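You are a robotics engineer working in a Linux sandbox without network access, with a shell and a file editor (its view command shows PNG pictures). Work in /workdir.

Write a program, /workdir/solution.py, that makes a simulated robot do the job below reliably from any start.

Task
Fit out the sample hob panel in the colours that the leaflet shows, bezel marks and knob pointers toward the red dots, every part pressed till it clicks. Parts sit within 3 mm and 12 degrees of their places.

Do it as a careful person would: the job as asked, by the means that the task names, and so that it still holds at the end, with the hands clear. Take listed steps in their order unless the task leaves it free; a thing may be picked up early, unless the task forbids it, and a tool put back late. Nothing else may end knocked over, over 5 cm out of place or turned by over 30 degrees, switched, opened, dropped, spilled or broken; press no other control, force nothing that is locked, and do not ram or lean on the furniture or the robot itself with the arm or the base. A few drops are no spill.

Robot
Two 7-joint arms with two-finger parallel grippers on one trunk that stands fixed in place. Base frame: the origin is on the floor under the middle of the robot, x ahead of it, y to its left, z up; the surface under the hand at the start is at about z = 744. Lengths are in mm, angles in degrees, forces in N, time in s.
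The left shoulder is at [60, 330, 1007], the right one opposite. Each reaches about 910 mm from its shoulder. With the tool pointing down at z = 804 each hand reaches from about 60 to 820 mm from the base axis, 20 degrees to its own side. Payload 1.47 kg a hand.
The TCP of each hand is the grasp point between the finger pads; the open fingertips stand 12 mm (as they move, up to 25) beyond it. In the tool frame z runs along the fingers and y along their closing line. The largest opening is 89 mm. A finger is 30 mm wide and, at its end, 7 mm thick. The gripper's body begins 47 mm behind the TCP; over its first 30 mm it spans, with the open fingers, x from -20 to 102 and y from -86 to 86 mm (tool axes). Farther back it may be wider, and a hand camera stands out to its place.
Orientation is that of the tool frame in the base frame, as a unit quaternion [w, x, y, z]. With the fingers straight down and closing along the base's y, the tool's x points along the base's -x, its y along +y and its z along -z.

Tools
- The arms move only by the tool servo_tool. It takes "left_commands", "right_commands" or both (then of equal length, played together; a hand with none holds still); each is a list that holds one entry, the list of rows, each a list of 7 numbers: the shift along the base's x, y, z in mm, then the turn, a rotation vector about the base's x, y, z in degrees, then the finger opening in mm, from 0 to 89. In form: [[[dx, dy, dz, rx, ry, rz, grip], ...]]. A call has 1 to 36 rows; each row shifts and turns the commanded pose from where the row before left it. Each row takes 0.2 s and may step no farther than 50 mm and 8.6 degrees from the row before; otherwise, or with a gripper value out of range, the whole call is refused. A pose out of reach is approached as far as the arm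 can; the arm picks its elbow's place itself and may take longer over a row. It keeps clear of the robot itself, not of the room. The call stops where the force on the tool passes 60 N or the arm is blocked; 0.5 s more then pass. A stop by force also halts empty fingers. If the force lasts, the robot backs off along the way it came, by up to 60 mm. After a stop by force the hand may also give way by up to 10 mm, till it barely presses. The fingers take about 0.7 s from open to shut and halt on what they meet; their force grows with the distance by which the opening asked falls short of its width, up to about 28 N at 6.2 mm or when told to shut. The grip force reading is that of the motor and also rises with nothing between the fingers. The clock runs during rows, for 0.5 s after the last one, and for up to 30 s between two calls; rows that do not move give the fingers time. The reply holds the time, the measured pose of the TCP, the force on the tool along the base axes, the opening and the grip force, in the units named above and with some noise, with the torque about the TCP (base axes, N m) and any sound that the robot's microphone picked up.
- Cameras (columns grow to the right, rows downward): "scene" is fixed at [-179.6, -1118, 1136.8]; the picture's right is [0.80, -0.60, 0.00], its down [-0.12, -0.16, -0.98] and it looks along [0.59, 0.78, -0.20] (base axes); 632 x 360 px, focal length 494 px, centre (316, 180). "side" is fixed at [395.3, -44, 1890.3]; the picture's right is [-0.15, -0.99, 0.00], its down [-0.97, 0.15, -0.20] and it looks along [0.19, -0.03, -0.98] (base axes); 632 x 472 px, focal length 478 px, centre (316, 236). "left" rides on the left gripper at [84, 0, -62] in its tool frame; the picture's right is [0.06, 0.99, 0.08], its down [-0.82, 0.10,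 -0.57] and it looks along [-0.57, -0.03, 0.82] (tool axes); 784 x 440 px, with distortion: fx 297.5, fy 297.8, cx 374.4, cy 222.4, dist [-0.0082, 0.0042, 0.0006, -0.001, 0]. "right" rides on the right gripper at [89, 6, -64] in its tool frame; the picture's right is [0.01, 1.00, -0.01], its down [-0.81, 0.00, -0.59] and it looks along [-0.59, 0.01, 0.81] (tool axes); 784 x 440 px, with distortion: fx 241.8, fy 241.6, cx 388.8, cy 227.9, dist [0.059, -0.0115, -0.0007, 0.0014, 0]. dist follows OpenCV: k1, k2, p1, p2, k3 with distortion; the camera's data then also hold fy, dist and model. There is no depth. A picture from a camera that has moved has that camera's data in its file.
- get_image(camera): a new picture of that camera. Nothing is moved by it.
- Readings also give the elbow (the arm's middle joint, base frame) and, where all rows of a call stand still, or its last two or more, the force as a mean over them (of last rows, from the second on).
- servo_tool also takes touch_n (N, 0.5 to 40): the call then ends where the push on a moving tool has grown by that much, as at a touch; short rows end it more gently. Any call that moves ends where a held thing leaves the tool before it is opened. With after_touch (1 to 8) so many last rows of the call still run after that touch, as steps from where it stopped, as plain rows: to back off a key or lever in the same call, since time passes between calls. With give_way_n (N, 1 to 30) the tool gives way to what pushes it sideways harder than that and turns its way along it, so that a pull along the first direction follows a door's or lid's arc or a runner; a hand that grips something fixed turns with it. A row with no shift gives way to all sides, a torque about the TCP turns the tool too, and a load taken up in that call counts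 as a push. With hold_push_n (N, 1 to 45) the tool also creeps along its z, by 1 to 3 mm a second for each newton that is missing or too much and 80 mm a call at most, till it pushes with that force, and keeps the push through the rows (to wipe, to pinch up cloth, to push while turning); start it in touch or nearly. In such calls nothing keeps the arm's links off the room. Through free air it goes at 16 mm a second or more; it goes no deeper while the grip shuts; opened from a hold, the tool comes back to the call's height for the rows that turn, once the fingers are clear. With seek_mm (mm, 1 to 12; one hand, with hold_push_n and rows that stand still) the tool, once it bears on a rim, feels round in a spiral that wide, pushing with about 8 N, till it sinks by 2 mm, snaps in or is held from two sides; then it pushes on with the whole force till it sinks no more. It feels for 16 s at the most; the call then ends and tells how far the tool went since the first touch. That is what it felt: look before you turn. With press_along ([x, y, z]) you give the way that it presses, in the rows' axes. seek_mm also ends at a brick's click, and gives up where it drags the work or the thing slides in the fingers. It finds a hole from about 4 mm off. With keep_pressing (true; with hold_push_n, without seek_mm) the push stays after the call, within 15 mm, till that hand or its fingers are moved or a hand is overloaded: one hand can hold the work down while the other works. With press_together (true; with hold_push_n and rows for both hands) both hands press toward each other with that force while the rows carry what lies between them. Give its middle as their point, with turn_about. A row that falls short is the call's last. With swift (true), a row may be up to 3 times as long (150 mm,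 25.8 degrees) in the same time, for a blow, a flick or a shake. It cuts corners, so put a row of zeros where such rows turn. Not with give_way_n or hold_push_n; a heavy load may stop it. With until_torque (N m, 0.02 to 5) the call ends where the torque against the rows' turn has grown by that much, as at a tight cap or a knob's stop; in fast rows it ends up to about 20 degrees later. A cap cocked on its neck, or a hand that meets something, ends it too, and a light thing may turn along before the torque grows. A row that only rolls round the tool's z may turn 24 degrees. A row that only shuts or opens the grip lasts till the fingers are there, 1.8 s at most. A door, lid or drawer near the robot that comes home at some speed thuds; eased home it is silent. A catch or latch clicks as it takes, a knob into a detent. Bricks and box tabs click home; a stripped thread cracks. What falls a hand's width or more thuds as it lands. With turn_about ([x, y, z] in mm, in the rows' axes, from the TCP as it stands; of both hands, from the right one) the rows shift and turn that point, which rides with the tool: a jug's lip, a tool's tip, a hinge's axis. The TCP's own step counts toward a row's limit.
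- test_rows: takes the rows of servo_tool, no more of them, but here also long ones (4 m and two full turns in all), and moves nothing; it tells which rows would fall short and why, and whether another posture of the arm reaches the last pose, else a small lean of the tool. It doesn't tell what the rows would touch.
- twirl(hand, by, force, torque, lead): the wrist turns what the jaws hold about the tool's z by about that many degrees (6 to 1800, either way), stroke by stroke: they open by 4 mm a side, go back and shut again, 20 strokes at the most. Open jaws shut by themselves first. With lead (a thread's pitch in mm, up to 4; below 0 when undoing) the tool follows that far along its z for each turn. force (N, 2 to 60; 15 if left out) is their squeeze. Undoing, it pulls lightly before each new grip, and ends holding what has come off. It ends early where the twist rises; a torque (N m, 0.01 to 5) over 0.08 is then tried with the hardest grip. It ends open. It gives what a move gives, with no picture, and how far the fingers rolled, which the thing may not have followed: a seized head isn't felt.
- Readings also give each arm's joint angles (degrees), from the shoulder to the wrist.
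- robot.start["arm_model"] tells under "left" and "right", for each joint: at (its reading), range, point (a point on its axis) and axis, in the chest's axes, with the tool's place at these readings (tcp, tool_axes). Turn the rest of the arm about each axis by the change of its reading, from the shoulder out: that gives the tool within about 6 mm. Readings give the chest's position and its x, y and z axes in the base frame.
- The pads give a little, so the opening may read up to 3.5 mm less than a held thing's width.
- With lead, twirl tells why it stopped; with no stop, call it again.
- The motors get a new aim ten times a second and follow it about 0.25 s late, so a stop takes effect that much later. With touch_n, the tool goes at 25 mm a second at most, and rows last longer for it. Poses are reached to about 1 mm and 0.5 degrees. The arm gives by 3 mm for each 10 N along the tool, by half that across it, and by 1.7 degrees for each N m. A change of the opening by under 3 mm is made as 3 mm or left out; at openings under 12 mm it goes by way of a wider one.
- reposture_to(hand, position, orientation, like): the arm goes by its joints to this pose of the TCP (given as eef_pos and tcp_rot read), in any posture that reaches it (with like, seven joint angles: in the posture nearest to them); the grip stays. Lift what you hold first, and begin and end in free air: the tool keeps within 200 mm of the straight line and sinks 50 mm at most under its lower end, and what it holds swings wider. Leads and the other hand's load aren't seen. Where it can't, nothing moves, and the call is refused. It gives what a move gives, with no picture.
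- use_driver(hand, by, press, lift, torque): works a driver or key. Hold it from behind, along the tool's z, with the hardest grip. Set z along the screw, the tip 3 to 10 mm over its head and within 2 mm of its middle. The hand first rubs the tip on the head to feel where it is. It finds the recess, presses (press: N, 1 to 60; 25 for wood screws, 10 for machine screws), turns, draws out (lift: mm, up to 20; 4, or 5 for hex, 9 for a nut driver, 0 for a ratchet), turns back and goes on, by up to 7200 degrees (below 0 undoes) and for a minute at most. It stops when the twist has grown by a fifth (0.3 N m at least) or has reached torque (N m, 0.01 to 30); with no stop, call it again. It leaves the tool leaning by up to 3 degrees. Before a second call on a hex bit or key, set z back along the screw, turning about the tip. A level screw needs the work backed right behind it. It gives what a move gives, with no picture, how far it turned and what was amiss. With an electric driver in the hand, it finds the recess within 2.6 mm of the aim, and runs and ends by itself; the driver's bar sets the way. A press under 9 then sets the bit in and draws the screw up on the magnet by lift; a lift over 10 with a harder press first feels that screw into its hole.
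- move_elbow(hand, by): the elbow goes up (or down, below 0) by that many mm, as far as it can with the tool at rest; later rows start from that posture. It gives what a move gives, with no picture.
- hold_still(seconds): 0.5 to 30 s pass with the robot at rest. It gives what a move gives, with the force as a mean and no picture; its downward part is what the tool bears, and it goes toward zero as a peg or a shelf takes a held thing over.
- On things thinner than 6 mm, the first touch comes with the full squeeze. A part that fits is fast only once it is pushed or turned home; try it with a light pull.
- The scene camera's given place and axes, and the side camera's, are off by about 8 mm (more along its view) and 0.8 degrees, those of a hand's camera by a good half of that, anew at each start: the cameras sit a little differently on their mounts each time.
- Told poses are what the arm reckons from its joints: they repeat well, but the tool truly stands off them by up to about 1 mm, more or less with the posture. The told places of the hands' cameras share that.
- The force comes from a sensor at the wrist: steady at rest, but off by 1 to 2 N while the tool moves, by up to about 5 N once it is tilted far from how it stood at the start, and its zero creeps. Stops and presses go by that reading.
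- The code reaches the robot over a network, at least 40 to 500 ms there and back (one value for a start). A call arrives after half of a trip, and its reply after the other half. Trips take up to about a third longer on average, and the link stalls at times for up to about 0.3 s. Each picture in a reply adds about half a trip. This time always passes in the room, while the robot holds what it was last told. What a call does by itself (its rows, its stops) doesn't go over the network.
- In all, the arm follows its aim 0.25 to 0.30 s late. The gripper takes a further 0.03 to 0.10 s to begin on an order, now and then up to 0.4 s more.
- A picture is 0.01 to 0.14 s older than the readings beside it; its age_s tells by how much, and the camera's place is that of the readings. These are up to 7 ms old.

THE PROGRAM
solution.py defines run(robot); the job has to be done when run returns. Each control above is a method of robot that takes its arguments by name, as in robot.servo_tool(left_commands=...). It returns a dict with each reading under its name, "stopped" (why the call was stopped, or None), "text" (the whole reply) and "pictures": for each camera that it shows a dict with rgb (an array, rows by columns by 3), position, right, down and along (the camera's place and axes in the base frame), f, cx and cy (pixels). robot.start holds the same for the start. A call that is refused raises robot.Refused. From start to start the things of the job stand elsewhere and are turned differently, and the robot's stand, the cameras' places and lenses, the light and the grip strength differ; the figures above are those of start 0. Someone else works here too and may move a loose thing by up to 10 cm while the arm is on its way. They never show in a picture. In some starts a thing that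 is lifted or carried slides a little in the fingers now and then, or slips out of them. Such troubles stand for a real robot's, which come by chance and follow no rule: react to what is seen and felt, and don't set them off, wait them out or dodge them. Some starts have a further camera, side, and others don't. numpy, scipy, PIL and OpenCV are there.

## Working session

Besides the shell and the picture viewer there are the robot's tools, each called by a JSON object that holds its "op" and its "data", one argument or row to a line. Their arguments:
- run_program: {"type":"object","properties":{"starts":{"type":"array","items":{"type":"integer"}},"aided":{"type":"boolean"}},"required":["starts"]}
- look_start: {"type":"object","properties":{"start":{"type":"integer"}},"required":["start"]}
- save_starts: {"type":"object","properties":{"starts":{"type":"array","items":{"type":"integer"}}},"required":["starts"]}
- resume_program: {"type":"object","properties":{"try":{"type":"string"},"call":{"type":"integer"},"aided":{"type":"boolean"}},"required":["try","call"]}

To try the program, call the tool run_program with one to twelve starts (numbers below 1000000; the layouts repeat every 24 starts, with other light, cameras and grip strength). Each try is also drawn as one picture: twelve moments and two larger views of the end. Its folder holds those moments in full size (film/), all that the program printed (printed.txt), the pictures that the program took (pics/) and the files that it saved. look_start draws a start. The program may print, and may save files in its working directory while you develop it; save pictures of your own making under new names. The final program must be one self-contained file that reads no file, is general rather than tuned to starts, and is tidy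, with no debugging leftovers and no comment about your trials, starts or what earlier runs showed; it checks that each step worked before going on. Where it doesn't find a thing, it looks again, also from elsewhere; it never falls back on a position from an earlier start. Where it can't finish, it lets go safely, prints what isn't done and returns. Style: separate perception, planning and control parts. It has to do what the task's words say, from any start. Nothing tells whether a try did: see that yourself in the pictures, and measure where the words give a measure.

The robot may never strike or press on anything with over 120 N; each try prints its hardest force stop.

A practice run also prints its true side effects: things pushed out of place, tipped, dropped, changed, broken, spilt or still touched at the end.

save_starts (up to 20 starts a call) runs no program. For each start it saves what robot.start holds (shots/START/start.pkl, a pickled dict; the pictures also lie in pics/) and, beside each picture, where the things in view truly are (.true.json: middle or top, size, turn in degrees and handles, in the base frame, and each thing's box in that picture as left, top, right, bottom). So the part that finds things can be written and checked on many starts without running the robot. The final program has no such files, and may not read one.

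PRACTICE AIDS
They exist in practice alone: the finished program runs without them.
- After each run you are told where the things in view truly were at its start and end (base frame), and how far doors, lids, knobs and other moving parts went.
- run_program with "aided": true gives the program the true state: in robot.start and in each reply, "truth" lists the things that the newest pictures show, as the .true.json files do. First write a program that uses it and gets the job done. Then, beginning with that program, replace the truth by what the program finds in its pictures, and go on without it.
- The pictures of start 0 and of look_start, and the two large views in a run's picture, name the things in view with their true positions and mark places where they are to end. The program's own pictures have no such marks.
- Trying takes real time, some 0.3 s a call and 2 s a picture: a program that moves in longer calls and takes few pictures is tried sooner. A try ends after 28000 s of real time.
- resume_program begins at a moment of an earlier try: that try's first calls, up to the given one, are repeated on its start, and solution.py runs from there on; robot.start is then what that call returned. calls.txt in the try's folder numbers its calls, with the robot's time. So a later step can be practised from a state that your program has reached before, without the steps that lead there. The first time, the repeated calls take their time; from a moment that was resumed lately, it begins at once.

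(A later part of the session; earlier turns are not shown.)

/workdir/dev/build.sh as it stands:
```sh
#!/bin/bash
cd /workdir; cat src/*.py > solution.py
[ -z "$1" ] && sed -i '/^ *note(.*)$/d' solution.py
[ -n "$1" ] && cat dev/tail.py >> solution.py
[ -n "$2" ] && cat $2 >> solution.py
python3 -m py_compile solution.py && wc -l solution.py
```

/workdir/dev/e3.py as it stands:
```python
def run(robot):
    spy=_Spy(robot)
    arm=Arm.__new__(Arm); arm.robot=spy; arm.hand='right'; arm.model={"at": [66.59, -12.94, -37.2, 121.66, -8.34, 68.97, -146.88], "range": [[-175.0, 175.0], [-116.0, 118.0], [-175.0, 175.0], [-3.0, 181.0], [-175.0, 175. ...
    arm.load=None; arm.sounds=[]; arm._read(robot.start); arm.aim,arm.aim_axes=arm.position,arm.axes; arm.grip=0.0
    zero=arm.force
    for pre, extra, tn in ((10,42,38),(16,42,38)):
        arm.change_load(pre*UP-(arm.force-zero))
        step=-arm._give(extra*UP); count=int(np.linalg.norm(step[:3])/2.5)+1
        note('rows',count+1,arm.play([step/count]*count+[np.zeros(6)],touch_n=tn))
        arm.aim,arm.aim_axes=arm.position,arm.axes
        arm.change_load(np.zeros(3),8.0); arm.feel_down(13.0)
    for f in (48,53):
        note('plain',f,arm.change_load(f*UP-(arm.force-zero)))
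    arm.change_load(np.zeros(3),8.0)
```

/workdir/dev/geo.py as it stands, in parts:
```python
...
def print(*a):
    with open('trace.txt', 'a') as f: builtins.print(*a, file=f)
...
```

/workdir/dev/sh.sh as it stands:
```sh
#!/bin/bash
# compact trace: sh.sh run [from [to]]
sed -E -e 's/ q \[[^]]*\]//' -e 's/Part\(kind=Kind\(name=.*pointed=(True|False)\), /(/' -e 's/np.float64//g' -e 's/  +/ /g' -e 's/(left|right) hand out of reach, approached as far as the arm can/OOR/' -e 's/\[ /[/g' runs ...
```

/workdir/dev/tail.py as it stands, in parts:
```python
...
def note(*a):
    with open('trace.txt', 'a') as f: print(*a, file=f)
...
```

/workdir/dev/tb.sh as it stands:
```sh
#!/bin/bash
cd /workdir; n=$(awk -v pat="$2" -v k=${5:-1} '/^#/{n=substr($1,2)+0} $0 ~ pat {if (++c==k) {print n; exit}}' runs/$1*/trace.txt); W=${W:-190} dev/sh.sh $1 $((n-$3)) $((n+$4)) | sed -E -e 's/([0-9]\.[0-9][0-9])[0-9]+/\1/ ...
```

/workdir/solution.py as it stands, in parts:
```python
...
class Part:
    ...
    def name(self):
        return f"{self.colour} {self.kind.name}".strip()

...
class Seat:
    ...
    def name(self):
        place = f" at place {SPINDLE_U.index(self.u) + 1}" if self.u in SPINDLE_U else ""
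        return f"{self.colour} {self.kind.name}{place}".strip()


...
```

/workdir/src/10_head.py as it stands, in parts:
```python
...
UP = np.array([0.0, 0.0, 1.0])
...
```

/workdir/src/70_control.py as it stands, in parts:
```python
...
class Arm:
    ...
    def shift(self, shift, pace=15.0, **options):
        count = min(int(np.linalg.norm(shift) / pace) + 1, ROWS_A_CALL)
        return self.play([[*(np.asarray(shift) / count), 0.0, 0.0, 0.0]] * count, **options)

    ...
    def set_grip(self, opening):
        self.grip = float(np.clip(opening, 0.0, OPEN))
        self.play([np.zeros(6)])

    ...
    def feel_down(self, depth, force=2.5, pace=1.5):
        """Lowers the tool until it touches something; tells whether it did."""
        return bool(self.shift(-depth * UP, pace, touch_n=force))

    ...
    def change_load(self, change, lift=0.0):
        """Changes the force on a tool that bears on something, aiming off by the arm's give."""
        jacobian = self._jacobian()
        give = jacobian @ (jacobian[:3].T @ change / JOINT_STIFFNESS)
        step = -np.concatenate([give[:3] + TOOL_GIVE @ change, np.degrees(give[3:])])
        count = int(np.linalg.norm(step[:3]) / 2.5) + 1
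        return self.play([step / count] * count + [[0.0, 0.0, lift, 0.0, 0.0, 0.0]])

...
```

```bash
cd /workdir; dev/build.sh; grep -n "note\b\|print(" solution.py; python3 -m pyflakes solution.py 2>&1 | head; awk 'length>104' solution.py | wc -l; cat src/30_panel.py src/40_leaflet.py
```

```text
2345 solution.py
2315:                    print(f"Trying again: {trouble}.")
2318:                print(f"While recovering: {trouble}.")
2331:        print(f"Not done: {', '.join(undone)}." if undone else "All parts have clicked home.")
2345:            print(f"Stopped: {trouble}.")
python3.13: No module named pyflakes
3
# ---- The panel, which also serves to calibrate the hand cameras ----------------------


def find_panel(views):
    """The panel's rough place: a pale plate with four dark bosses and a dark timer."""
    step, z = 4.0, ROUGH_TABLE_Z + PANEL_HEIGHT
    pale, grid = plan_view(views, lambda hues: hues.pale, z, step)
    span = np.arange(-60, 61) * step
    offsets, middle = level_grid(span, span), np.array([np.mean(PANEL_U), 0.0, 0.0])
    best_score, best = 0.45, None
    for yaw in np.arange(-180.0, 180.0, 2.5):
        u, v, _ = np.moveaxis(offsets @ turn("z", yaw) + middle, -1, 0)
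        outside = np.maximum(np.abs(u - middle[0]) - np.ptp(PANEL_U) / 2, np.abs(v) - PANEL_V)
        to_boss = np.min([np.hypot(u - s, v) for s in SPINDLE_U], axis=0) - 14.0
        to_dark = np.minimum(to_boss, np.maximum(np.abs(u - TIMER_U) - 29.0, np.abs(v) - 19.0))
        plate, dark = (outside < -3) & (to_dark > 3), to_dark < -2
        border = (outside > 4) & (outside < 20)
        kernel = plate / plate.sum() - 0.6 * dark / dark.sum() - 0.4 * border / border.sum()
        _, score, _, (column, row) = cv2.minMaxLoc(cv2.filter2D(pale, -1, kernel))
        if score > best_score:
            best_score, best = score, Panel(grid[row, column] - turn("z", yaw) @ middle, yaw)
    return best


def find_mark(view, panel, centre, is_dot, reach):
    """The middle, in the panel's frame, of a red dot or a numeral near a point of the plate."""
    step = 0.4
    span = np.arange(-reach, reach, step)
    grid = centre + level_grid(span, span)
    patch = view.sample(view.rgb, panel.to_base(grid))
    brightness = patch.mean(axis=-1)
    plate = np.percentile(brightness, 70)
    if plate < 60:
        return None
    if is_dot:
        ink = (patch[..., 0] - patch[..., 1]) / plate
        ink -= np.median(ink[brightness >= plate])
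    else:
        ink = 1 - brightness / cv2.morphologyEx(brightness + 1, cv2.MORPH_CLOSE, disc(4 / step))
    blocked = cv2.morphologyEx(np.uint8(patch.max(axis=-1) < 0.4 * plate), cv2.MORPH_OPEN,
                               disc(2 / step))
    blocked[[0, -1]] = blocked[:, [0, -1]] = 1
    blocked = cv2.dilate(blocked, disc(2)) > 0
    labels, count = ndimage.label(ink > 0.22)
    found = []
    for blob in (labels == label for label in range(1, count + 1)):
        extent = np.ptp(grid[blob], axis=0)[:2]
        low, high = ((5.5, 5.5), (10.0, 10.0)) if is_dot else ((5.0, 9.5), (10.5, 13.5))
        if np.all(extent > low) and np.all(extent < high) and not blocked[blob].any():
            weight = (ink - 0.2) * blob
            found.append((grid * weight[..., None]).sum(axis=(0, 1)) / weight.sum())
    return min(found, key=lambda point: np.linalg.norm(point - centre), default=None)


def find_marks(view, panel, reach):
    """The pixels of the panel's dots and numerals in a view, by their index in PANEL_MARKS."""
    found, shift = {}, np.zeros(3)
    for index, mark in enumerate(PANEL_MARKS):
        is_dot = index < len(RED_DOTS)
        if index == len(RED_DOTS) and found:
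            shift = np.median([point - PANEL_MARKS[i] for i, point in found.items()], axis=0)
        ray = panel.to_base(mark) - view.position
        if -ray[2] > 0.45 * np.linalg.norm(ray):
            point = find_mark(view, panel, mark + shift, is_dot, reach if is_dot else 12.0)
            if point is not None:
                found[index] = point
    return {index: view.project(panel.to_base(point)) for index, point in found.items()}


def calibrate(views, panel):
    """Fits the panel's place and scale and each camera's error on its mount to the views."""
    errors = {hand: np.zeros(6) for hand in SIDE}
    spread = np.tile([5.0, 5.0, 5.0, 0.5, 0.5, 0.5], 2)

    def unpack(x):
        return Panel(x[:3], x[3], x[4] / 100), dict(zip(SIDE, x[5:].reshape(2, 6)))

    def misses(x, sightings):
        trial, trial_errors = unpack(x)
        marks = trial.to_base(PANEL_MARKS)
        pixels = [view.corrected(trial_errors[view.hand]).project(marks[list(found)])
                  - list(found.values()) for view, found in sightings if found]
        return np.concatenate([*(p.ravel() for p in pixels), 0.3 * x[5:] / spread,
                               [0.03 * (x[4] - 100), 0.02 * (trial.table_z - ROUGH_TABLE_Z)]])

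    for reach, tolerance in ((26.0, 2.0), (16.0, 0.5), (11.0, 0.3)):
        sightings = [(view, find_marks(view.corrected(errors[view.hand]), panel, reach))
                     for view in views]
        guess = np.concatenate([panel.origin, [panel.yaw, 100 * panel.scale], *errors.values()])
        fit = least_squares(misses, guess, args=(sightings,), loss="soft_l1", f_scale=tolerance)
        panel, errors = unpack(fit.x)
    counts = {hand: sum(len(found) for view, found in sightings if view.hand == hand)
              for hand in SIDE}
    return panel, errors, counts, float(np.median(np.abs(fit.fun)))


def plate_tint(views, panel):
    """The colour cast of a camera, taken from the panel's grey plate."""
    spots = panel.to_base(level_grid([35.0, 105.0, 175.0], np.linspace(-36.0, 36.0, 9)))
    colours = np.concatenate([view.sample(view.rgb, spots).reshape(-1, 3) for view in views])
    colours = colours[(colours.min(axis=1) > 80) & (colours.max(axis=1) < 248)]
    if len(colours) < 10:
        return np.ones(3)
    return np.median(colours / colours.mean(axis=1, keepdims=True), axis=0)


# ---- The leaflet ----------------------------------------------------------------------


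def find_leaflet(views, panel):
    """The leaflet, by the edge on which its big pale sheet stands behind the panel."""
    step = 3.0
    pale, grid = plan_view(views, lambda hues: hues.pale, panel.table_z, step)
    behind = panel.from_base(grid)[..., 1] * np.sign(direction(panel.dots_heading)[0]) > 90
    paper = cv2.morphologyEx(np.uint8((pale > 0.5) & behind), cv2.MORPH_CLOSE, disc(1))
    paper = np.uint8(ndimage.binary_fill_holes(paper))
    labels, count = ndimage.label(cv2.morphologyEx(paper, cv2.MORPH_OPEN, np.ones((25, 7), np.uint8)))
    if not count:
        return None
    sheet = labels == 1 + np.argmax(np.bincount(labels.ravel())[1:])
    rows = np.flatnonzero(sheet.any(axis=1))
    front = grid[rows, sheet[rows].argmax(axis=1)]
    lines = [(a, np.cross(UP, b - a) / np.linalg.norm(b - a))
             for a, b in itertools.combinations(front[::8], 2)]
    if not lines:
        return None
    edge = front[max((np.abs((front - a) @ normal) < 4.0 for a, normal in lines), key=np.sum)]
    slope, offset = np.polyfit(edge[:, 1], edge[:, 0], 1)
    margin = np.abs(grid[..., 0] - slope * grid[..., 1] - offset - step) < step
    runs, _ = ndimage.label(ndimage.binary_closing((paper * margin).any(axis=1), np.ones(3)))
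    ys = grid[np.isin(runs, runs[np.isin(grid[:, 0, 1], edge[:, 1]) & (runs > 0)]), 0, 1]
    right, left = (np.array([slope * y + offset, y, panel.table_z])
                   for y in (ys.min(initial=edge[0, 1]), ys.max(initial=edge[-1, 1])))
    width = level_distance(left, right)
    return Leaflet((left + right) / 2, heading(right - left), width) if 340 < width < 540 else None


def find_chart(view, leaflet):
    """The leaflet's drawing of the panel from above, straightened to 2 pixels a panel's mm."""
    step = 0.4
    grid = level_grid(np.arange(-130.0, 130.0, step), np.arange(-45.0, 45.0, step))
    sheet = view.sample(view.rgb, leaflet.chart + grid @ leaflet.axes.T)
    paper = np.percentile(sheet.reshape(-1, 3), 75, axis=0)
    ink = ndimage.binary_fill_holes(cv2.blur((sheet / paper).mean(axis=-1), (3, 3)) < 0.76)
    ink = cv2.morphologyEx(np.uint8(ink), cv2.MORPH_OPEN, np.ones((15, 15), np.uint8))
    for contour in cv2.findContours(ink, cv2.RETR_EXTERNAL, cv2.CHAIN_APPROX_NONE)[0]:
        box = cv2.boxPoints(cv2.minAreaRect(contour))
        corners = box[[np.argmax(box @ way) for way in ((-1, -1), (1, -1), (-1, 1))]]
        length, height = np.linalg.norm(corners[1:] - corners[0], axis=1)
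        if (110.0 < length * step < 190.0 and 4.0 < length / height < 5.0
                and cv2.contourArea(contour) > 0.88 * length * height):
            size = int(2 * np.ptp(PANEL_U)), int(4 * PANEL_V)
            warp = cv2.getAffineTransform(corners, np.float32([(0, 0), (size[0], 0), (0, size[1])]))
            return cv2.warpAffine(np.float32(sheet / paper), warp, size)
    return None


def colour_misfits(rgb, colours):
    """How badly a printed colour fits each of the named ones."""
    chroma = (1 - rgb.min() / rgb.max()) * direction(hue_of(rgb))
    return np.array([np.linalg.norm(chroma - (0.0 if hue is None else 0.6 * direction(hue)))
                     for hue in colours.values()])


def chart_misfits(chart):
    """For the knobs and for the caps, how badly each place of the chart fits each colour."""
    x, y, _ = np.moveaxis(level_grid(*[np.arange(-30.0, 30.1, 0.5)] * 2), -1, 0)
    radius = np.hypot(x, y)
    bezel = np.float32(np.exp(-(radius - 23.0) ** 2 / 3) - np.exp(-(radius - 26.5) ** 2 / 3))
    knobs, caps = [], []
    for u in SPINDLE_U:
        left = int(2 * (u - PANEL_U[0] - 38.0))
        near = chart[22:-22, left:left + 153]
        column, row = cv2.minMaxLoc(cv2.matchTemplate(near.mean(axis=-1), bezel, cv2.TM_CCOEFF))[3]
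        drawing = near[row:row + len(y), column:column + len(x)]
        caps.append(colour_misfits(drawing[radius < 8.0].mean(axis=0), CAP_COLOURS))
        ring = drawing[(np.abs(radius - 17.0) < 1.5) & (y < 10.0)].mean(axis=0)
        pointer = drawing[(np.abs(x) < 1.6) & (np.abs(y - 17.0) < 2.0)].mean()
        # Black and white knobs both print grey from above; only the white one has a dark pointer.
        pale_pointer = np.clip(np.log(pointer / ring.mean()), -0.5, 0.5)
        knobs.append(colour_misfits(ring, KNOB_COLOURS)
                     + [pale_pointer * (name == "white") for name in KNOB_COLOURS])
    return np.array([knobs, caps])


def best_order(misfits, colours):
    """The order of the colours that fits best, and its lead over the next best."""
    totals = sorted((misfits[range(len(order)), order].sum(), order)
                    for order in itertools.permutations(range(len(colours))))
    return [list(colours)[index] for index in totals[0][1]], totals[1][0] - totals[0][0]
```

```bash
cd /workdir && cat > dev/unused.py <<'EOF'
import ast,collections,re
s=open('/workdir/solution.py').read(); t=ast.parse(s)
loads=collections.Counter()
for n in ast.walk(t):
    if isinstance(n,ast.Name) and isinstance(n.ctx,ast.Load): loads[n.id]+=1
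    if isinstance(n,ast.Attribute) and isinstance(n.ctx,ast.Load): loads[n.attr]+=1
for n in ast.walk(t):
    if isinstance(n,(ast.FunctionDef,ast.ClassDef)) and not loads[n.name] and not n.name.startswith('__'): print('unused def',n.name)
    if isinstance(n,(ast.Import,ast.ImportFrom)):
        for a in n.names:
            if not loads[a.asname or a.name]: print('unused import',a.name)
    if isinstance(n,ast.Name) and isinstance(n.ctx,ast.Store) and not loads[n.id] and n.id!='_': print('unused name',n.id,n.lineno)
    if isinstance(n,ast.Attribute) and isinstance(n.ctx,ast.Store) and not loads[n.attr]: print('unused attr',n.attr,n.lineno)
    if isinstance(n,ast.FunctionDef):
        st={m.id for m in ast.walk(n) if isinstance(m,ast.Name) and isinstance(m.ctx,ast.Store)}|{a.arg for a in n.args.args}
        ld={m.id for m in ast.walk(n) if isinstance(m,ast.Name) and isinstance(m.ctx,ast.Load)}
        for x in st-ld-{'_','self'}: print('unused local',n.name,x)
import builtins
defined={n.id for n in ast.walk(t) if isinstance(n,ast.Name) and isinstance(n.ctx,ast.Store)}|{n.name for n in ast.walk(t) if isinstance(n,(ast.FunctionDef,ast.ClassDef,ast.ExceptHandler))}|{n.arg for n in ast.walk(t) if isinstance(n,ast.arg)}|{a.asname or a.name for n in ast.walk(t) if isinstance(n,(ast.Import,ast.ImportFrom)) for a in n.names}|set(dir(builtins))
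print('undefined',{n.id for n in ast.walk(t) if isinstance(n,ast.Name)}-defined)
EOF
python3 dev/unused.py; cp solution.py dev/solution_v1.py
```

```text
unused def run
undefined set()
```

{"op": "run_program", "data": {
  "starts": [200,201,202,203,204,205,206,207,208,209,210,211]
}}

```text
start 200: the program ran to its end; ended at 833 s after 453 calls; force stops 0; side effects: none; picture: runs/022_start200/film.png
truly, at the start (base frame, mm): knob bezel middle [729.0, -62.0, 739.0], turned -162.0 degrees; knob bezel middle [734.0, 198.0, 739.0], turned 81.0 degrees; knob bezel middle [735.0, 293.0, 739.0], turned -87.0 degrees; knob bezel middle [702.0, 385.0, 739.0], turned -9.0 degrees; hob knob middle [828.0, -316.0, 748.0], turned 134.0 degrees; hob knob middle [573.0, -512.0, 748.0], turned -99.0 degrees; hob knob middle [668.0, -380.0, 748.0], turned -177.0 degrees; hob knob middle [725.0, -298.0, 748.0], turned 131.0 degrees; centre cap middle [694.0, -481.0, 740.0], turned -166.0 degrees; centre cap middle [697.0, 51.0, 740.0], turned 170.0 degrees; centre cap middle [572.0, 445.0, 740.0], turned -170.0 degrees; centre cap middle [623.0, 305.0, 740.0], turned 120.0 degrees; timer lens middle [654.0, 253.0, 742.0], turned 26.0 degrees; spark key middle [472.0, 92.0, 743.0], turned -45.0 degrees
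truly, at the end (base frame, mm): knob bezel middle [645.0, -41.0, 762.0], turned -79.0 degrees; knob bezel middle [657.0, -113.0, 762.0], turned -82.0 degrees; knob bezel middle [633.0, 32.0, 762.0], turned -78.0 degrees; knob bezel middle [621.0, 104.0, 762.0], turned -81.0 degrees; hob knob middle [621.0, 104.0, 781.0], turned -80.0 degrees; hob knob middle [633.0, 32.0, 781.0], turned -80.0 degrees; hob knob middle [645.0, -41.0, 781.0], turned -80.0 degrees; hob knob middle [657.0, -113.0, 781.0], turned -79.0 degrees; centre cap middle [621.0, 104.0, 793.0], turned -153.0 degrees; centre cap middle [633.0, 32.0, 793.0], turned 155.0 degrees; centre cap middle [645.0, -40.0, 795.0], turned -166.0 degrees; centre cap middle [657.0, -113.0, 793.0], turned 125.0 degrees; timer lens middle [669.0, -185.0, 765.0], turned 99.0 degrees; spark key middle [678.0, -239.0, 767.0], turned -110.0 degrees
All parts have clicked home.

start 201: the program ran to its end; ended at 802 s after 447 calls; force stops 0; side effects: none; picture: runs/022_start201/film.png
truly, at the start (base frame, mm): knob bezel middle [409.0, 77.0, 747.0], turned 88.0 degrees; knob bezel middle [477.0, 184.0, 747.0], turned -78.0 degrees; knob bezel middle [745.0, 427.0, 747.0], turned -8.0 degrees; knob bezel middle [452.0, 324.0, 747.0], turned 97.0 degrees; hob knob middle [482.0, -238.0, 756.0], turned -175.0 degrees; hob knob middle [468.0, 3.0, 756.0], turned 97.0 degrees; hob knob middle [684.0, -218.0, 756.0], turned 18.0 degrees; hob knob middle [393.0, -99.0, 756.0], turned 5.0 degrees; centre cap middle [667.0, 77.0, 749.0], turned 56.0 degrees; centre cap middle [671.0, 357.0, 749.0], turned 139.0 degrees; centre cap middle [562.0, 367.0, 749.0], turned 158.0 degrees; centre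 cap middle [622.0, 434.0, 749.0], turned -178.0 degrees; timer lens middle [763.0, -246.0, 750.0], turned -114.0 degrees; spark key middle [552.0, -298.0, 751.0], turned -136.0 degrees
truly, at the end (base frame, mm): knob bezel middle [569.0, 28.0, 771.0], turned -91.0 degrees; knob bezel middle [567.0, 103.0, 771.0], turned -88.0 degrees; knob bezel middle [564.0, 178.0, 771.0], turned -87.0 degrees; knob bezel middle [562.0, 252.0, 771.0], turned -89.0 degrees; hob knob middle [562.0, 252.0, 790.0], turned -89.0 degrees; hob knob middle [564.0, 178.0, 790.0], turned -90.0 degrees; hob knob middle [567.0, 103.0, 790.0], turned -88.0 degrees; hob knob middle [569.0, 28.0, 790.0], turned -90.0 degrees; centre cap middle [562.0, 252.0, 802.0], turned 43.0 degrees; centre cap middle [564.0, 178.0, 802.0], turned 132.0 degrees; centre cap middle [567.0, 103.0, 802.0], turned 156.0 degrees; centre cap middle [569.0, 28.0, 802.0], turned 178.0 degrees; timer lens middle [572.0, -46.0, 774.0], turned -88.0 degrees; spark key middle [574.0, -102.0, 777.0], turned -59.0 degrees
Trying again: the bezel has slipped out of the fingers.
All parts have clicked home.

start 202: the program ran to its end; ended at 813 s after 448 calls; force stops 0; side effects: none; picture: runs/022_start202/film.png
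truly, at the start (base frame, mm): knob bezel middle [476.0, 77.0, 752.0], turned -13.0 degrees; knob bezel middle [843.0, 188.0, 752.0], turned -27.0 degrees; knob bezel middle [547.0, 191.0, 752.0], turned 106.0 degrees; knob bezel middle [787.0, 106.0, 752.0], turned 180.0 degrees; hob knob middle [649.0, -210.0, 760.0], turned 144.0 degrees; hob knob middle [406.0, -266.0, 760.0], turned -164.0 degrees; hob knob middle [687.0, -317.0, 760.0], turned -74.0 degrees; hob knob middle [584.0, -401.0, 760.0], turned -148.0 degrees; centre cap middle [763.0, -39.0, 753.0], turned -117.0 degrees; centre cap middle [622.0, -130.0, 753.0], turned 73.0 degrees; centre cap middle [456.0, -50.0, 753.0], turned -171.0 degrees; centre cap middle [745.0, -139.0, 753.0], turned -13.0 degrees; timer lens middle [680.0, -6.0, 755.0], turned 41.0 degrees; spark key middle [631.0, -65.0, 756.0], turned 13.0 degrees
truly, at the end (base frame, mm): knob bezel middle [569.0, -18.0, 773.0], turned -98.0 degrees; knob bezel middle [563.0, -86.0, 773.0], turned -96.0 degrees; knob bezel middle [575.0, 50.0, 773.0], turned -94.0 degrees; knob bezel middle [558.0, -155.0, 773.0], turned -92.0 degrees; hob knob middle [575.0, 50.0, 791.0], turned -94.0 degrees; hob knob middle [569.0, -18.0, 791.0], turned -94.0 degrees; hob knob middle [563.0, -86.0, 791.0], turned -96.0 degrees; hob knob middle [558.0, -155.0, 791.0], turned -94.0 degrees; centre cap middle [575.0, 50.0, 803.0], turned -113.0 degrees; centre cap middle [569.0, -18.0, 803.0], turned 83.0 degrees; centre cap middle [563.0, -86.0, 803.0], turned -171.0 degrees; centre cap middle [558.0, -155.0, 803.0], turned -7.0 degrees; timer lens middle [552.0, -223.0, 777.0], turned 85.0 degrees; spark key middle [548.0, -274.0, 778.0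], turned 82.0 degrees
Trying again: the bezel is not where it was.
All parts have clicked home.

start 203: the program ran to its end; ended at 905 s after 476 calls; force stops 0; side effects: none; picture: runs/022_start203/film.png
truly, at the start (base frame, mm): knob bezel middle [674.0, 396.0, 745.0], turned 133.0 degrees; knob bezel middle [542.0, 588.0, 745.0], turned -96.0 degrees; knob bezel middle [469.0, 240.0, 745.0], turned -162.0 degrees; knob bezel middle [661.0, 484.0, 745.0], turned -23.0 degrees; hob knob middle [455.0, -4.0, 754.0], turned 70.0 degrees; hob knob middle [737.0, -31.0, 754.0], turned 141.0 degrees; hob knob middle [477.0, -160.0, 754.0], turned 78.0 degrees; hob knob middle [728.0, -109.0, 754.0], turned -125.0 degrees; centre cap middle [551.0, 388.0, 747.0], turned 158.0 degrees; centre cap middle [705.0, 199.0, 747.0], turned 13.0 degrees; centre cap middle [546.0, -106.0, 747.0], turned -149.0 degrees; centre cap middle [713.0, 97.0, 747.0], turned 27.0 degrees; timer lens middle [835.0, 11.0, 748.0], turned -72.0 degrees; spark key middle [830.0, 493.0, 749.0], turned -82.0 degrees
truly, at the end (base frame, mm): knob bezel middle [626.0, 158.0, 768.0], turned -85.0 degrees; knob bezel middle [614.0, 300.0, 768.0], turned -85.0 degrees; knob bezel middle [632.0, 86.0, 768.0], turned -84.0 degrees; knob bezel middle [620.0, 229.0, 768.0], turned -87.0 degrees; hob knob middle [614.0, 300.0, 786.0], turned -82.0 degrees; hob knob middle [620.0, 229.0, 786.0], turned -85.0 degrees; hob knob middle [626.0, 158.0, 786.0], turned -88.0 degrees; hob knob middle [632.0, 86.0, 786.0], turned -85.0 degrees; centre cap middle [614.0, 300.0, 798.0], turned -142.0 degrees; centre cap middle [620.0, 229.0, 798.0], turned 2.0 degrees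; centre cap middle [626.0, 158.0, 798.0], turned -146.0 degrees; centre cap middle [632.0, 86.0, 798.0], turned 16.0 degrees; timer lens middle [638.0, 15.0, 771.0], turned -85.0 degrees; spark key middle [643.0, -38.0, 772.0], turned -139.0 degrees
Trying again: the bezel is not where it was.
Trying again: the bezel has slipped out of the fingers.
All parts have clicked home.

start 204: the program ran to its end; ended at 786 s after 478 calls; force stops 0; side effects: none; picture: runs/022_start204/film.png
truly, at the start (base frame, mm): knob bezel middle [832.0, 289.0, 751.0], turned -36.0 degrees; knob bezel middle [414.0, 2.0, 751.0], turned 153.0 degrees; knob bezel middle [592.0, 308.0, 751.0], turned 92.0 degrees; knob bezel middle [687.0, -136.0, 751.0], turned 162.0 degrees; hob knob middle [614.0, -350.0, 759.0], turned -88.0 degrees; hob knob middle [653.0, -257.0, 759.0], turned 105.0 degrees; hob knob middle [531.0, -373.0, 759.0], turned 32.0 degrees; hob knob middle [736.0, -15.0, 759.0], turned 7.0 degrees; centre cap middle [677.0, 135.0, 752.0], turned -142.0 degrees; centre cap middle [480.0, -198.0, 752.0], turned 172.0 degrees; centre cap middle [721.0, 63.0, 752.0], turned -20.0 degrees; centre cap middle [742.0, -368.0, 752.0], turned 8.0 degrees; timer lens middle [659.0, 245.0, 754.0], turned -28.0 degrees; spark key middle [798.0, 161.0, 755.0], turned 100.0 degrees
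truly, at the end (base frame, mm): knob bezel middle [572.0, 42.0, 772.0], turned -90.0 degrees; knob bezel middle [573.0, -24.0, 772.0], turned -88.0 degrees; knob bezel middle [570.0, 109.0, 772.0], turned -90.0 degrees; knob bezel middle [574.0, -90.0, 772.0], turned -88.0 degrees; hob knob middle [570.0, 109.0, 789.0], turned -90.0 degrees; hob knob middle [572.0, 42.0, 789.0], turned -89.0 degrees; hob knob middle [573.0, -24.0, 789.0], turned -90.0 degrees; hob knob middle [574.0, -90.0, 789.0], turned -90.0 degrees; centre cap middle [570.0, 109.0, 800.0], turned -156.0 degrees; centre cap middle [572.0, 42.0, 800.0], turned -172.0 degrees; centre cap middle [573.0, -24.0, 800.0], turned -35.0 degrees; centre cap middle [574.0, -90.0, 800.0], turned 5.0 degrees; timer lens middle [576.0, -157.0, 775.0], turned -89.0 degrees; spark key middle [576.0, -206.0, 776.0], turned 174.0 degrees
All parts have clicked home.

start 205: the program ran to its end; ended at 713 s after 438 calls; force stops 0; side effects: none; picture: runs/022_start205/film.png
truly, at the start (base frame, mm): knob bezel middle [491.0, 30.0, 735.0], turned 98.0 degrees; knob bezel middle [415.0, 206.0, 735.0], turned -103.0 degrees; knob bezel middle [701.0, 226.0, 735.0], turned -23.0 degrees; knob bezel middle [662.0, 318.0, 735.0], turned 26.0 degrees; hob knob middle [467.0, -339.0, 743.0], turned -51.0 degrees; hob knob middle [657.0, -194.0, 743.0], turned -74.0 degrees; hob knob middle [518.0, -467.0, 743.0], turned 119.0 degrees; hob knob middle [456.0, -219.0, 743.0], turned -157.0 degrees; centre cap middle [682.0, -29.0, 736.0], turned -90.0 degrees; centre cap middle [434.0, 311.0, 736.0], turned -85.0 degrees; centre cap middle [632.0, -24.0, 736.0], turned 140.0 degrees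; centre cap middle [692.0, 148.0, 736.0], turned 149.0 degrees; timer lens middle [672.0, -425.0, 737.0], turned 25.0 degrees; spark key middle [631.0, -295.0, 738.0], turned -57.0 degrees
truly, at the end (base frame, mm): knob bezel middle [567.0, -39.0, 756.0], turned -86.0 degrees; knob bezel middle [568.0, 29.0, 756.0], turned -91.0 degrees; knob bezel middle [569.0, 97.0, 756.0], turned -91.0 degrees; knob bezel middle [569.0, 165.0, 756.0], turned -91.0 degrees; hob knob middle [569.0, 165.0, 774.0], turned -88.0 degrees; hob knob middle [569.0, 97.0, 774.0], turned -89.0 degrees; hob knob middle [568.0, 29.0, 774.0], turned -90.0 degrees; hob knob middle [567.0, -39.0, 774.0], turned -90.0 degrees; centre cap middle [569.0, 165.0, 785.0], turned -93.0 degrees; centre cap middle [569.0, 97.0, 785.0], turned -31.0 degrees; centre cap middle [568.0, 29.0, 785.0], turned 125.0 degrees; centre cap middle [567.0, -39.0, 785.0], turned 143.0 degrees; timer lens middle [566.0, -107.0, 759.0], turned 89.0 degrees; spark key middle [566.0, -157.0, 760.0], turned 17.0 degrees
Trying again: the yellow cap is not where it was.
All parts have clicked home.

start 206: the program ran to its end; ended at 743 s after 449 calls; force stops 0; side effects: none; picture: runs/022_start206/film.png
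truly, at the start (base frame, mm): knob bezel middle [482.0, -80.0, 750.0], turned 146.0 degrees; knob bezel middle [431.0, -198.0, 750.0], turned 159.0 degrees; knob bezel middle [714.0, -193.0, 750.0], turned -104.0 degrees; knob bezel middle [823.0, -14.0, 750.0], turned 45.0 degrees; hob knob middle [612.0, -714.0, 759.0], turned 79.0 degrees; hob knob middle [565.0, -464.0, 759.0], turned -67.0 degrees; hob knob middle [535.0, -290.0, 759.0], turned -89.0 degrees; hob knob middle [781.0, -114.0, 759.0], turned 159.0 degrees; centre cap middle [755.0, 63.0, 752.0], turned -164.0 degrees; centre cap middle [779.0, -332.0, 752.0], turned -52.0 degrees; centre cap middle [405.0, -556.0, 752.0], turned 141.0 degrees; centre cap middle [732.0, -420.0, 752.0], turned 25.0 degrees; timer lens middle [731.0, -493.0, 753.0], turned 173.0 degrees; spark key middle [677.0, -502.0, 754.0], turned -152.0 degrees
truly, at the end (base frame, mm): knob bezel middle [640.0, -168.0, 772.0], turned -103.0 degrees; knob bezel middle [609.0, -302.0, 772.0], turned -101.0 degrees; knob bezel middle [624.0, -235.0, 772.0], turned -102.0 degrees; knob bezel middle [655.0, -102.0, 772.0], turned -103.0 degrees; hob knob middle [655.0, -102.0, 789.0], turned -109.0 degrees; hob knob middle [640.0, -168.0, 789.0], turned -104.0 degrees; hob knob middle [624.0, -235.0, 789.0], turned -104.0 degrees; hob knob middle [609.0, -302.0, 789.0], turned -104.0 degrees; centre cap middle [655.0, -102.0, 801.0], turned -151.0 degrees; centre cap middle [640.0, -168.0, 801.0], turned -101.0 degrees; centre cap middle [624.0, -235.0, 801.0], turned 143.0 degrees; centre cap middle [609.0, -302.0, 801.0], turned 27.0 degrees; timer lens middle [594.0, -369.0, 775.0], turned -103.0 degrees; spark key middle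 [582.0, -418.0, 777.0], turned -90.0 degrees
Trying again: the blue cap is not where it was.
All parts have clicked home.

start 207: the program ran to its end; ended at 847 s after 430 calls; force stops 0; side effects: none; picture: runs/022_start207/film.png
truly, at the start (base frame, mm): knob bezel middle [440.0, 1.0, 746.0], turned 173.0 degrees; knob bezel middle [583.0, 362.0, 746.0], turned 162.0 degrees; knob bezel middle [463.0, 89.0, 746.0], turned 3.0 degrees; knob bezel middle [436.0, -179.0, 746.0], turned 58.0 degrees; hob knob middle [683.0, -371.0, 755.0], turned 12.0 degrees; hob knob middle [604.0, -222.0, 755.0], turned 71.0 degrees; hob knob middle [873.0, -272.0, 755.0], turned 74.0 degrees; hob knob middle [692.0, -228.0, 755.0], turned -122.0 degrees; centre cap middle [650.0, 132.0, 748.0], turned -119.0 degrees; centre cap middle [610.0, -314.0, 748.0], turned 159.0 degrees; centre cap middle [487.0, 207.0, 748.0], turned -28.0 degrees; centre cap middle [486.0, -82.0, 748.0], turned -39.0 degrees; timer lens middle [446.0, 293.0, 749.0], turned 95.0 degrees; spark key middle [580.0, 467.0, 750.0], turned -118.0 degrees
truly, at the end (base frame, mm): knob bezel middle [588.0, 27.0, 768.0], turned -84.0 degrees; knob bezel middle [578.0, 164.0, 768.0], turned -86.0 degrees; knob bezel middle [583.0, 96.0, 768.0], turned -86.0 degrees; knob bezel middle [592.0, -41.0, 768.0], turned -88.0 degrees; hob knob middle [578.0, 164.0, 785.0], turned -87.0 degrees; hob knob middle [583.0, 96.0, 785.0], turned -89.0 degrees; hob knob middle [588.0, 27.0, 785.0], turned -86.0 degrees; hob knob middle [592.0, -41.0, 785.0], turned -86.0 degrees; centre cap middle [578.0, 164.0, 797.0], turned -131.0 degrees; centre cap middle [583.0, 96.0, 797.0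], turned 178.0 degrees; centre cap middle [588.0, 27.0, 797.0], turned -28.0 degrees; centre cap middle [592.0, -41.0, 797.0], turned -42.0 degrees; timer lens middle [597.0, -110.0, 771.0], turned 94.0 degrees; spark key middle [600.0, -161.0, 772.0], turned -77.0 degrees
All parts have clicked home.

start 208: the program ran to its end; ended at 902 s after 461 calls; force stops 0; side effects: none; picture: runs/022_start208/film.png
truly, at the start (base frame, mm): knob bezel middle [573.0, 278.0, 739.0], turned -59.0 degrees; knob bezel middle [678.0, -87.0, 739.0], turned -124.0 degrees; knob bezel middle [657.0, 185.0, 739.0], turned -138.0 degrees; knob bezel middle [403.0, -15.0, 739.0], turned 171.0 degrees; hob knob middle [788.0, -191.0, 748.0], turned 56.0 degrees; hob knob middle [499.0, -52.0, 748.0], turned 82.0 degrees; hob knob middle [614.0, -448.0, 748.0], turned 108.0 degrees; hob knob middle [453.0, -288.0, 748.0], turned -94.0 degrees; centre cap middle [740.0, 97.0, 741.0], turned -43.0 degrees; centre cap middle [358.0, -209.0, 741.0], turned -163.0 degrees; centre cap middle [700.0, 299.0, 741.0], turned 78.0 degrees; centre cap middle [714.0, -405.0, 741.0], turned 165.0 degrees; timer lens middle [681.0, -267.0, 742.0], turned 99.0 degrees; spark key middle [763.0, 43.0, 743.0], turned 153.0 degrees
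truly, at the end (base frame, mm): knob bezel middle [592.0, 50.0, 763.0], turned -93.0 degrees; knob bezel middle [584.0, -174.0, 763.0], turned -92.0 degrees; knob bezel middle [590.0, -24.0, 763.0], turned -92.0 degrees; knob bezel middle [587.0, -99.0, 763.0], turned -90.0 degrees; hob knob middle [592.0, 50.0, 782.0], turned -91.0 degrees; hob knob middle [590.0, -24.0, 782.0], turned -92.0 degrees; hob knob middle [587.0, -99.0, 782.0], turned -91.0 degrees; hob knob middle [584.0, -174.0, 782.0], turned -94.0 degrees; centre cap middle [592.0, 50.0, 794.0], turned -58.0 degrees; centre cap middle [590.0, -24.0, 794.0], turned 142.0 degrees; centre cap middle [587.0, -99.0, 794.0], turned 81.0 degrees; centre cap middle [584.0, -174.0, 794.0], turned 167.0 degrees; timer lens middle [581.0, -248.0, 766.0], turned 88.0 degrees; spark key middle [579.0, -304.0, 767.0], turned -134.0 degrees
Trying again: the bezel has slipped out of the fingers.
All parts have clicked home.

start 209: the program ran to its end; ended at 790 s after 515 calls; force stops 0; side effects: none; picture: runs/022_start209/film.png
truly, at the start (base frame, mm): knob bezel middle [736.0, 76.0, 736.0], turned -62.0 degrees; knob bezel middle [593.0, 465.0, 736.0], turned -46.0 degrees; knob bezel middle [695.0, 306.0, 736.0], turned 120.0 degrees; knob bezel middle [660.0, 546.0, 736.0], turned -66.0 degrees; hob knob middle [599.0, -101.0, 744.0], turned -40.0 degrees; hob knob middle [564.0, 363.0, 744.0], turned 35.0 degrees; hob knob middle [623.0, -270.0, 744.0], turned 56.0 degrees; hob knob middle [721.0, -186.0, 744.0], turned -34.0 degrees; centre cap middle [745.0, 423.0, 737.0], turned 115.0 degrees; centre cap middle [572.0, 151.0, 737.0], turned 92.0 degrees; centre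 cap middle [484.0, 251.0, 737.0], turned -4.0 degrees; centre cap middle [471.0, 337.0, 737.0], turned 59.0 degrees; timer lens middle [550.0, 52.0, 739.0], turned 61.0 degrees; spark key middle [797.0, 78.0, 740.0], turned -119.0 degrees
truly, at the end (base frame, mm): knob bezel middle [644.0, 69.0, 757.0], turned -84.0 degrees; knob bezel middle [622.0, 265.0, 757.0], turned -85.0 degrees; knob bezel middle [636.0, 134.0, 757.0], turned -85.0 degrees; knob bezel middle [629.0, 200.0, 757.0], turned -85.0 degrees; hob knob middle [622.0, 265.0, 774.0], turned -83.0 degrees; hob knob middle [629.0, 200.0, 774.0], turned -81.0 degrees; hob knob middle [636.0, 134.0, 774.0], turned -84.0 degrees; hob knob middle [644.0, 69.0, 774.0], turned -84.0 degrees; centre cap middle [622.0, 265.0, 785.0], turned 176.0 degrees; centre cap middle [629.0, 200.0, 785.0], turned 74.0 degrees; centre cap middle [636.0, 134.0, 785.0], turned -2.0 degrees; centre cap middle [644.0, 69.0, 785.0], turned 60.0 degrees; timer lens middle [651.0, 4.0, 760.0], turned 96.0 degrees; spark key middle [657.0, -45.0, 761.0], turned -172.0 degrees
Trying again: the bezel is not where it was.
Trying again: the bezel has slipped out of the fingers.
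Trying again: the purple knob has slipped out of the fingers.
All parts have clicked home.

start 210: the program ran to its end; ended at 874 s after 514 calls; force stops 0; side effects: none; picture: runs/022_start210/film.png
truly, at the start (base frame, mm): knob bezel middle [773.0, 238.0, 743.0], turned -85.0 degrees; knob bezel middle [425.0, 474.0, 743.0], turned 6.0 degrees; knob bezel middle [585.0, 463.0, 743.0], turned 164.0 degrees; knob bezel middle [463.0, 19.0, 743.0], turned 155.0 degrees; hob knob middle [760.0, 159.0, 752.0], turned -93.0 degrees; hob knob middle [666.0, -111.0, 752.0], turned 19.0 degrees; hob knob middle [619.0, -216.0, 752.0], turned 11.0 degrees; hob knob middle [509.0, -317.0, 752.0], turned 159.0 degrees; centre cap middle [690.0, 161.0, 745.0], turned -145.0 degrees; centre cap middle [738.0, -19.0, 745.0], turned -119.0 degrees; centre cap middle [717.0, 632.0, 745.0], turned 132.0 degrees; centre cap middle [451.0, 150.0, 745.0], turned 35.0 degrees; timer lens middle [466.0, 260.0, 746.0], turned 17.0 degrees; spark key middle [629.0, -266.0, 747.0], turned 174.0 degrees
truly, at the end (base frame, mm): knob bezel middle [566.0, 242.0, 764.0], turned -86.0 degrees; knob bezel middle [571.0, 176.0, 764.0], turned -87.0 degrees; knob bezel middle [561.0, 308.0, 764.0], turned -85.0 degrees; knob bezel middle [576.0, 109.0, 764.0], turned -84.0 degrees; hob knob middle [561.0, 308.0, 782.0], turned -87.0 degrees; hob knob middle [566.0, 242.0, 782.0], turned -86.0 degrees; hob knob middle [571.0, 176.0, 782.0], turned -86.0 degrees; hob knob middle [576.0, 109.0, 782.0], turned -85.0 degrees; centre cap middle [561.0, 308.0, 793.0], turned -71.0 degrees; centre cap middle [566.0, 242.0, 793.0], turned -97.0 degrees;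 centre cap middle [571.0, 176.0, 793.0], turned 117.0 degrees; centre cap middle [576.0, 109.0, 793.0], turned 35.0 degrees; timer lens middle [581.0, 43.0, 768.0], turned -86.0 degrees; spark key middle [585.0, -6.0, 770.0], turned -106.0 degrees
Trying again: the purple knob has slipped out of the fingers.
All parts have clicked home.

start 211: the program ran to its end; ended at 725 s after 427 calls; force stops 0; side effects: none; picture: runs/022_start211/film.png
truly, at the start (base frame, mm): knob bezel middle [685.0, -224.0, 752.0], turned 152.0 degrees; knob bezel middle [568.0, -172.0, 752.0], turned 24.0 degrees; knob bezel middle [671.0, 82.0, 752.0], turned 175.0 degrees; knob bezel middle [492.0, 161.0, 752.0], turned 132.0 degrees; hob knob middle [741.0, 57.0, 761.0], turned -156.0 degrees; hob knob middle [648.0, -162.0, 761.0], turned 109.0 degrees; hob knob middle [530.0, -237.0, 761.0], turned -107.0 degrees; hob knob middle [651.0, -355.0, 761.0], turned 5.0 degrees; centre cap middle [778.0, 489.0, 754.0], turned -1.0 degrees; centre cap middle [505.0, 523.0, 754.0], turned -15.0 degrees; centre cap middle [503.0, -82.0, 754.0], turned 5.0 degrees; centre cap middle [829.0, 281.0, 754.0], turned -125.0 degrees; timer lens middle [466.0, 56.0, 755.0], turned 91.0 degrees; spark key middle [382.0, 199.0, 756.0], turned 80.0 degrees
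truly, at the end (base frame, mm): knob bezel middle [597.0, 80.0, 774.0], turned -91.0 degrees; knob bezel middle [596.0, 12.0, 774.0], turned -93.0 degrees; knob bezel middle [599.0, 148.0, 774.0], turned -90.0 degrees; knob bezel middle [600.0, 216.0, 774.0], turned -90.0 degrees; hob knob middle [600.0, 216.0, 791.0], turned -93.0 degrees; hob knob middle [599.0, 148.0, 791.0], turned -92.0 degrees; hob knob middle [597.0, 80.0, 791.0], turned -91.0 degrees; hob knob middle [596.0, 12.0, 791.0], turned -92.0 degrees; centre cap middle [600.0, 216.0, 803.0], turned -90.0 degrees; centre cap middle [599.0, 148.0, 803.0], turned -11.0 degrees; centre cap middle [597.0, 80.0, 803.0], turned -1.0 degrees; centre cap middle [596.0, 12.0, 803.0], turned -145.0 degrees; timer lens middle [595.0, -57.0, 777.0], turned 89.0 degrees; spark key middle [594.0, -107.0, 779.0], turned 25.0 degrees
All parts have clicked home.
```

```bash
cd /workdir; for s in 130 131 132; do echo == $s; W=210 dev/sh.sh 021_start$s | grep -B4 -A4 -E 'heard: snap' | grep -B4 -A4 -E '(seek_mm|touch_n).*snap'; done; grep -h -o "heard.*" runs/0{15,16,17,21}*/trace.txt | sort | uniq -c
```

```text
== 130
#316 r t 569.4 p [575.4 -16.2 853.5] F [0.3 0.3 0.6] g 25.9 
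#317 r t 570.4 p [574.3 -16.3 840.8] F [-0.1 0.4 0.6] g 25.9 
#318 r t 572.7 p [574.5 -16.5 833.1] F [0.1 0.6 1. ] g 25.9 touch_n=2.0 TOUCH
proud [0.1 0.4 5.7]
#319 r t 587.4 p [575.5 -16.6 828.2] F [0.4 1.5 1.3] g 25.9 hold_push_n=4.5 seek_mm=3.0 SANK the right tool went since the first touch: [0.7, -0.5, -1.0] heard: snap
proud [1.1 0.3 0.8]
#320 r t 588.5 p [575.5 -16.7 828. ] F [-0.3 0.2 0.5] g 34.3 
#321 r t 589.5 p [568.7 -18.8 850.2] F [0.3 0.3 0.5] g 34.3 
=== white cap at place 3 (foot=array([456.5, -49. , 748.5]), colour='white', angle=0.0, tilt=0.0, spin=0.0, score=0.9220187664031982, hue=None, inspected=False)
== 131
== 132
#441 r t 710.1 p [574.3 -156.2 811.5] F [0.6 -0.1 0. ] g 32.0 
#442 r t 711.0 p [573.5 -157.5 811. ] F [0.7 0.3 -0.3] g 32.0 
#443 r t 713.1 p [573.9 -156.8 803.2] F [0.6 0.8 0.3] g 32.0 touch_n=2.0 TOUCH
proud [-0.4 0.3 3.3]
#444 r t 715.3 p [575.2 -155.6 799.6] F [1. 0.6 0.8] g 32.0 hold_push_n=4.5 seek_mm=4.0 SANK the right tool went since the first touch: [0.4, 0.3, -0.9] heard: snap
proud [0.9 1.5 -0.3]
#445 r t 716.3 p [575. -155.7 799.5] F [0.2 0.1 -0.1] g 40.0 
#446 r t 717.2 p [574. -157.5 826. ] F [0.1 0. 0.4] g 40.0 
#447 r t 718.4 p [573.5 -156.8 862.6] F [0.5 -0.3 0. ] g 40.0 
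      2 heard: pop
    320 heard: snap
      2 heard: thud
```

```bash
cd /workdir && grep -l "heard: pop" runs/*/trace.txt; for r in $(grep -l "heard: pop" runs/0{15,16,17,21}*/trace.txt | cut -d/ -f2); do echo == $r; W=210 dev/tb.sh $r 'heard: pop' 5 4; done; for s in 130 131 132; do echo == $s; W=210 dev/sh.sh 021_start$s | awk '/^===/{f=0} /=== spark/{f=1} f' | tail -12; done
```

```text
runs/015_start114/trace.txt
runs/015_start117/trace.txt
== 015_start114
#93 l  [561.3 307.3 828. ] F [0.4 0. 0.1] g 72.8 
#94 l  [561.2 307.4 827.8] F [0.3 0.1 -0.1] g 62.7 
#95 l  [561.8 307.1 794.8] F [0.4 0. 0.4] g 62.7 
#96 l  [562. 307.2 785.7] F [0.3 0.2 0. ] g 62.7 touch_n=5.0 
#97 l  [562. 307.8 786.2] F [0.3 2.6 2.4] g 50.8 
#98 l  [561.4 307.5 823.7] F [0.1 -0.2 -0.1] g 50.8 heard: pop
#99 l  [675.3 321.1 823.8] F [0.5 0. 0.2] g 50.8 
#100 l  [674.8 322.1 810.9] F [0.3 -0.2 0. ] g 50.8 
#101 l  [675.6 321.5 775.8] F [0.3 0. -0.1] g 50.8 
#102 l  [675.8 321.6 765.3] F [0.4 0. 0.4] g 50.8 touch_n=2.5 TOUCH
== 015_start117
#116 look 32 tour knob bezel [-10.2, 27.6, 64.7] rel 172 yaw -83.0 tilt 0
STRAY 30 32 bezel
pose (([567.8, 154.1, 768.4]), colour='', angle=5.66, tilt=0.0, spin=0.0, score=0.45, inspected=False)
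=== bezel at place 2 (([567.8, 154.1, 768.4]), colour='', angle=5.66, tilt=0.0, spin=0.0, score=0.45, inspected=True)
#117 l  [568.3 154.5 837.7] F [0.2 0. -0.1] g 78.8 
#118 l  [569.2 154.3 838.2] F [0.1 -0.3 -0.4] g 68.6 
#119 l  [567.3 154.3 803.9] F [0.2 -0.1 0. ] g 68.6 
#120 l  [567.5 154.2 790.2] F [0.2 0. 0. ] g 68.6 touch_n=5.0 
#121 l  [567.6 154.2 790.7] F [0. -0.2 -0.1] g 56.6 heard: pop
#122 l  [568.4 154.6 834.5] F [0.2 -0.4 -0.1] g 56.6 
#123 l  [696.6 134.3 834.9] F [0.1 0. 0. ] g 56.6 
#124 l  [696.7 134.4 813.8] F [0.1 -0.2 0.2] g 56.6 
#125 l  [696.5 133.7 778.8] F [-0.1 0.2 -0.2] g 56.6 
== 130
#383 r t 682.9 p [636.4 -63.7 776.2] F [-0.3 0.3 0.6] g 21.3 
#384 r t 684.2 p [636.6 -64.1 848.5] F [-0.3 0.2 0.5] g 21.3 
#385 r t 686.9 p [637.8 -276. 848.5] F [-0.3 0.1 0.4] g 21.3 
#386 r t 687.9 p [638.1 -275.7 835.3] F [-0.2 0.4 0.5] g 21.3 
#387 r t 689.8 p [550. -268.3 834.3] F [-0.4 0.4 0.7] g 21.3 
#388 r t 691.7 p [549.8 -269.2 816.8] F [-0.2 0.2 0. ] g 21.3 
#389 r t 694.1 p [549.3 -268.5 808.2] F [0.1 0.9 0.4] g 21.3 touch_n=2.0 TOUCH
proud [-0.4 -0.1 10.4]
#390 r t 697.6 p [549.8 -267.9 799.5] F [-0.5 0.4 1.1] g 21.3 hold_push_n=4.5 seek_mm=3.0 SANK the right tool went since the first touch: [-0.2, 0.2, -8.3]
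proud [0.1 0.5 1.7]
#391 r t 698.7 p [549.7 -267.9 799.4] F [-0.4 0. 0.4] g 29.7 heard: snap
#392 r t 699.7 p [548.1 -273.3 828.7] F [-0.7 0.7 -0.1] g 29.7 
== 131
proud [0.6 -0.3 10.5]
#610 l t 1205.4 p [643.6 -39.4 792.6] F [-0.2 -0.4 1. ] g 22.3 hold_push_n=4.5 seek_mm=3.0 SANK the left tool went since the first touch: [-0.1, 0.2, -8.6]
proud [0.7 -0.2 1.9]
#611 l t 1206.8 p [643.5 -39.4 792.5] F [-0.2 -0.5 -0.1] g 30.4 heard: snap
#612 l t 1208.0 p [643.1 -39.4 824. ] F [-0.1 -0.5 0.5] g 30.4 
#613 l t 1209.5 p [642.7 -38.9 854.2] F [0.2 -0.8 -0.5] g 30.4 
#614 l t 1211.2 p [642.9 -38.6 856.8] F [-0.1 -0.7 -0.7] g 88.8 
#615 l t 1214.2 p [488.8 194.5 1000. ] F [0.4 -0.3 -0.2] g 88.8 
#616 l t 1216.1 p [469.7 200.3 1000.2] F [-0.6 -0.3 -0.5] g 88.8 
#617 r t 1219.8 p [488.4 -194.9 1000.1] F [0.2 -0.2 0. ] g 88.8 
#618 r t 1222.6 p [469.2 -199.9 1000.3] F [0.4 0.2 0. ] g 88.8 
real 889 cpu 30
== 132
#418 r t 672.7 p [675. -53.8 775.9] F [0.3 0.2 0.3] g 33.3 touch_n=5.0 
#419 r t 673.7 p [675.2 -53.8 776. ] F [0.3 0.3 0.3] g 20.5 
#420 r t 674.7 p [675.4 -53.3 832.7] F [0.5 0.2 0.1] g 20.5 
#421 r t 677.5 p [659.9 -204.1 832.4] F [0.5 0.4 0.1] g 20.5 
#422 r t 678.5 p [574.5 -206.2 832.8] F [0.7 0.2 0.3] g 20.5 
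#423 r t 679.5 p [575. -205.3 814.8] F [0.5 0.4 0.4] g 20.5 
#424 r t 681.6 p [575.9 -205.4 806.6] F [0.3 1. 0.1] g 20.5 touch_n=2.0 TOUCH
proud [0.9 1.1 9.7]
#425 r t 684.8 p [576.3 -205.2 798.5] F [0.3 0.2 1.4] g 20.5 hold_push_n=4.5 seek_mm=3.0 SANK the right tool went since the first touch: [0.2, 0.3, -8.1]
proud [1.3 1.3 1.6]
#426 r t 685.8 p [576.3 -205.2 798.4] F [0.6 0.1 0.4] g 28.8 heard: snap
#427 r t 686.6 p [574.8 -205.8 826. ] F [0.2 -0.1 -0.3] g 28.8 
```

```bash
cd /workdir && python3 - <<'EOF'
s=open('dev/e3.py').read()
s=s[:s.index("    for pre, extra")]+'''    def tell():
        r=robot.get_image(camera='right'); note([t for t in r['truth'] if 'key' in t['name']])
    arm.grip=arm.gap; tell()
    arm.set_grip(0.0); arm.shift(-10*UP); arm.feel_down(20.0); zero=arm.force
    for f in (10,18,26,34,42,48):
        arm.change_load(f*UP-(arm.force-zero))
    arm.change_load(zero-arm.force,8.0); arm.shift(20*UP); arm.set_grip(60); tell()
'''
open('dev/e3.py','w').write(s)
EOF
dev/build.sh dev dev/e3.py
```

```text
2420 solution.py
```

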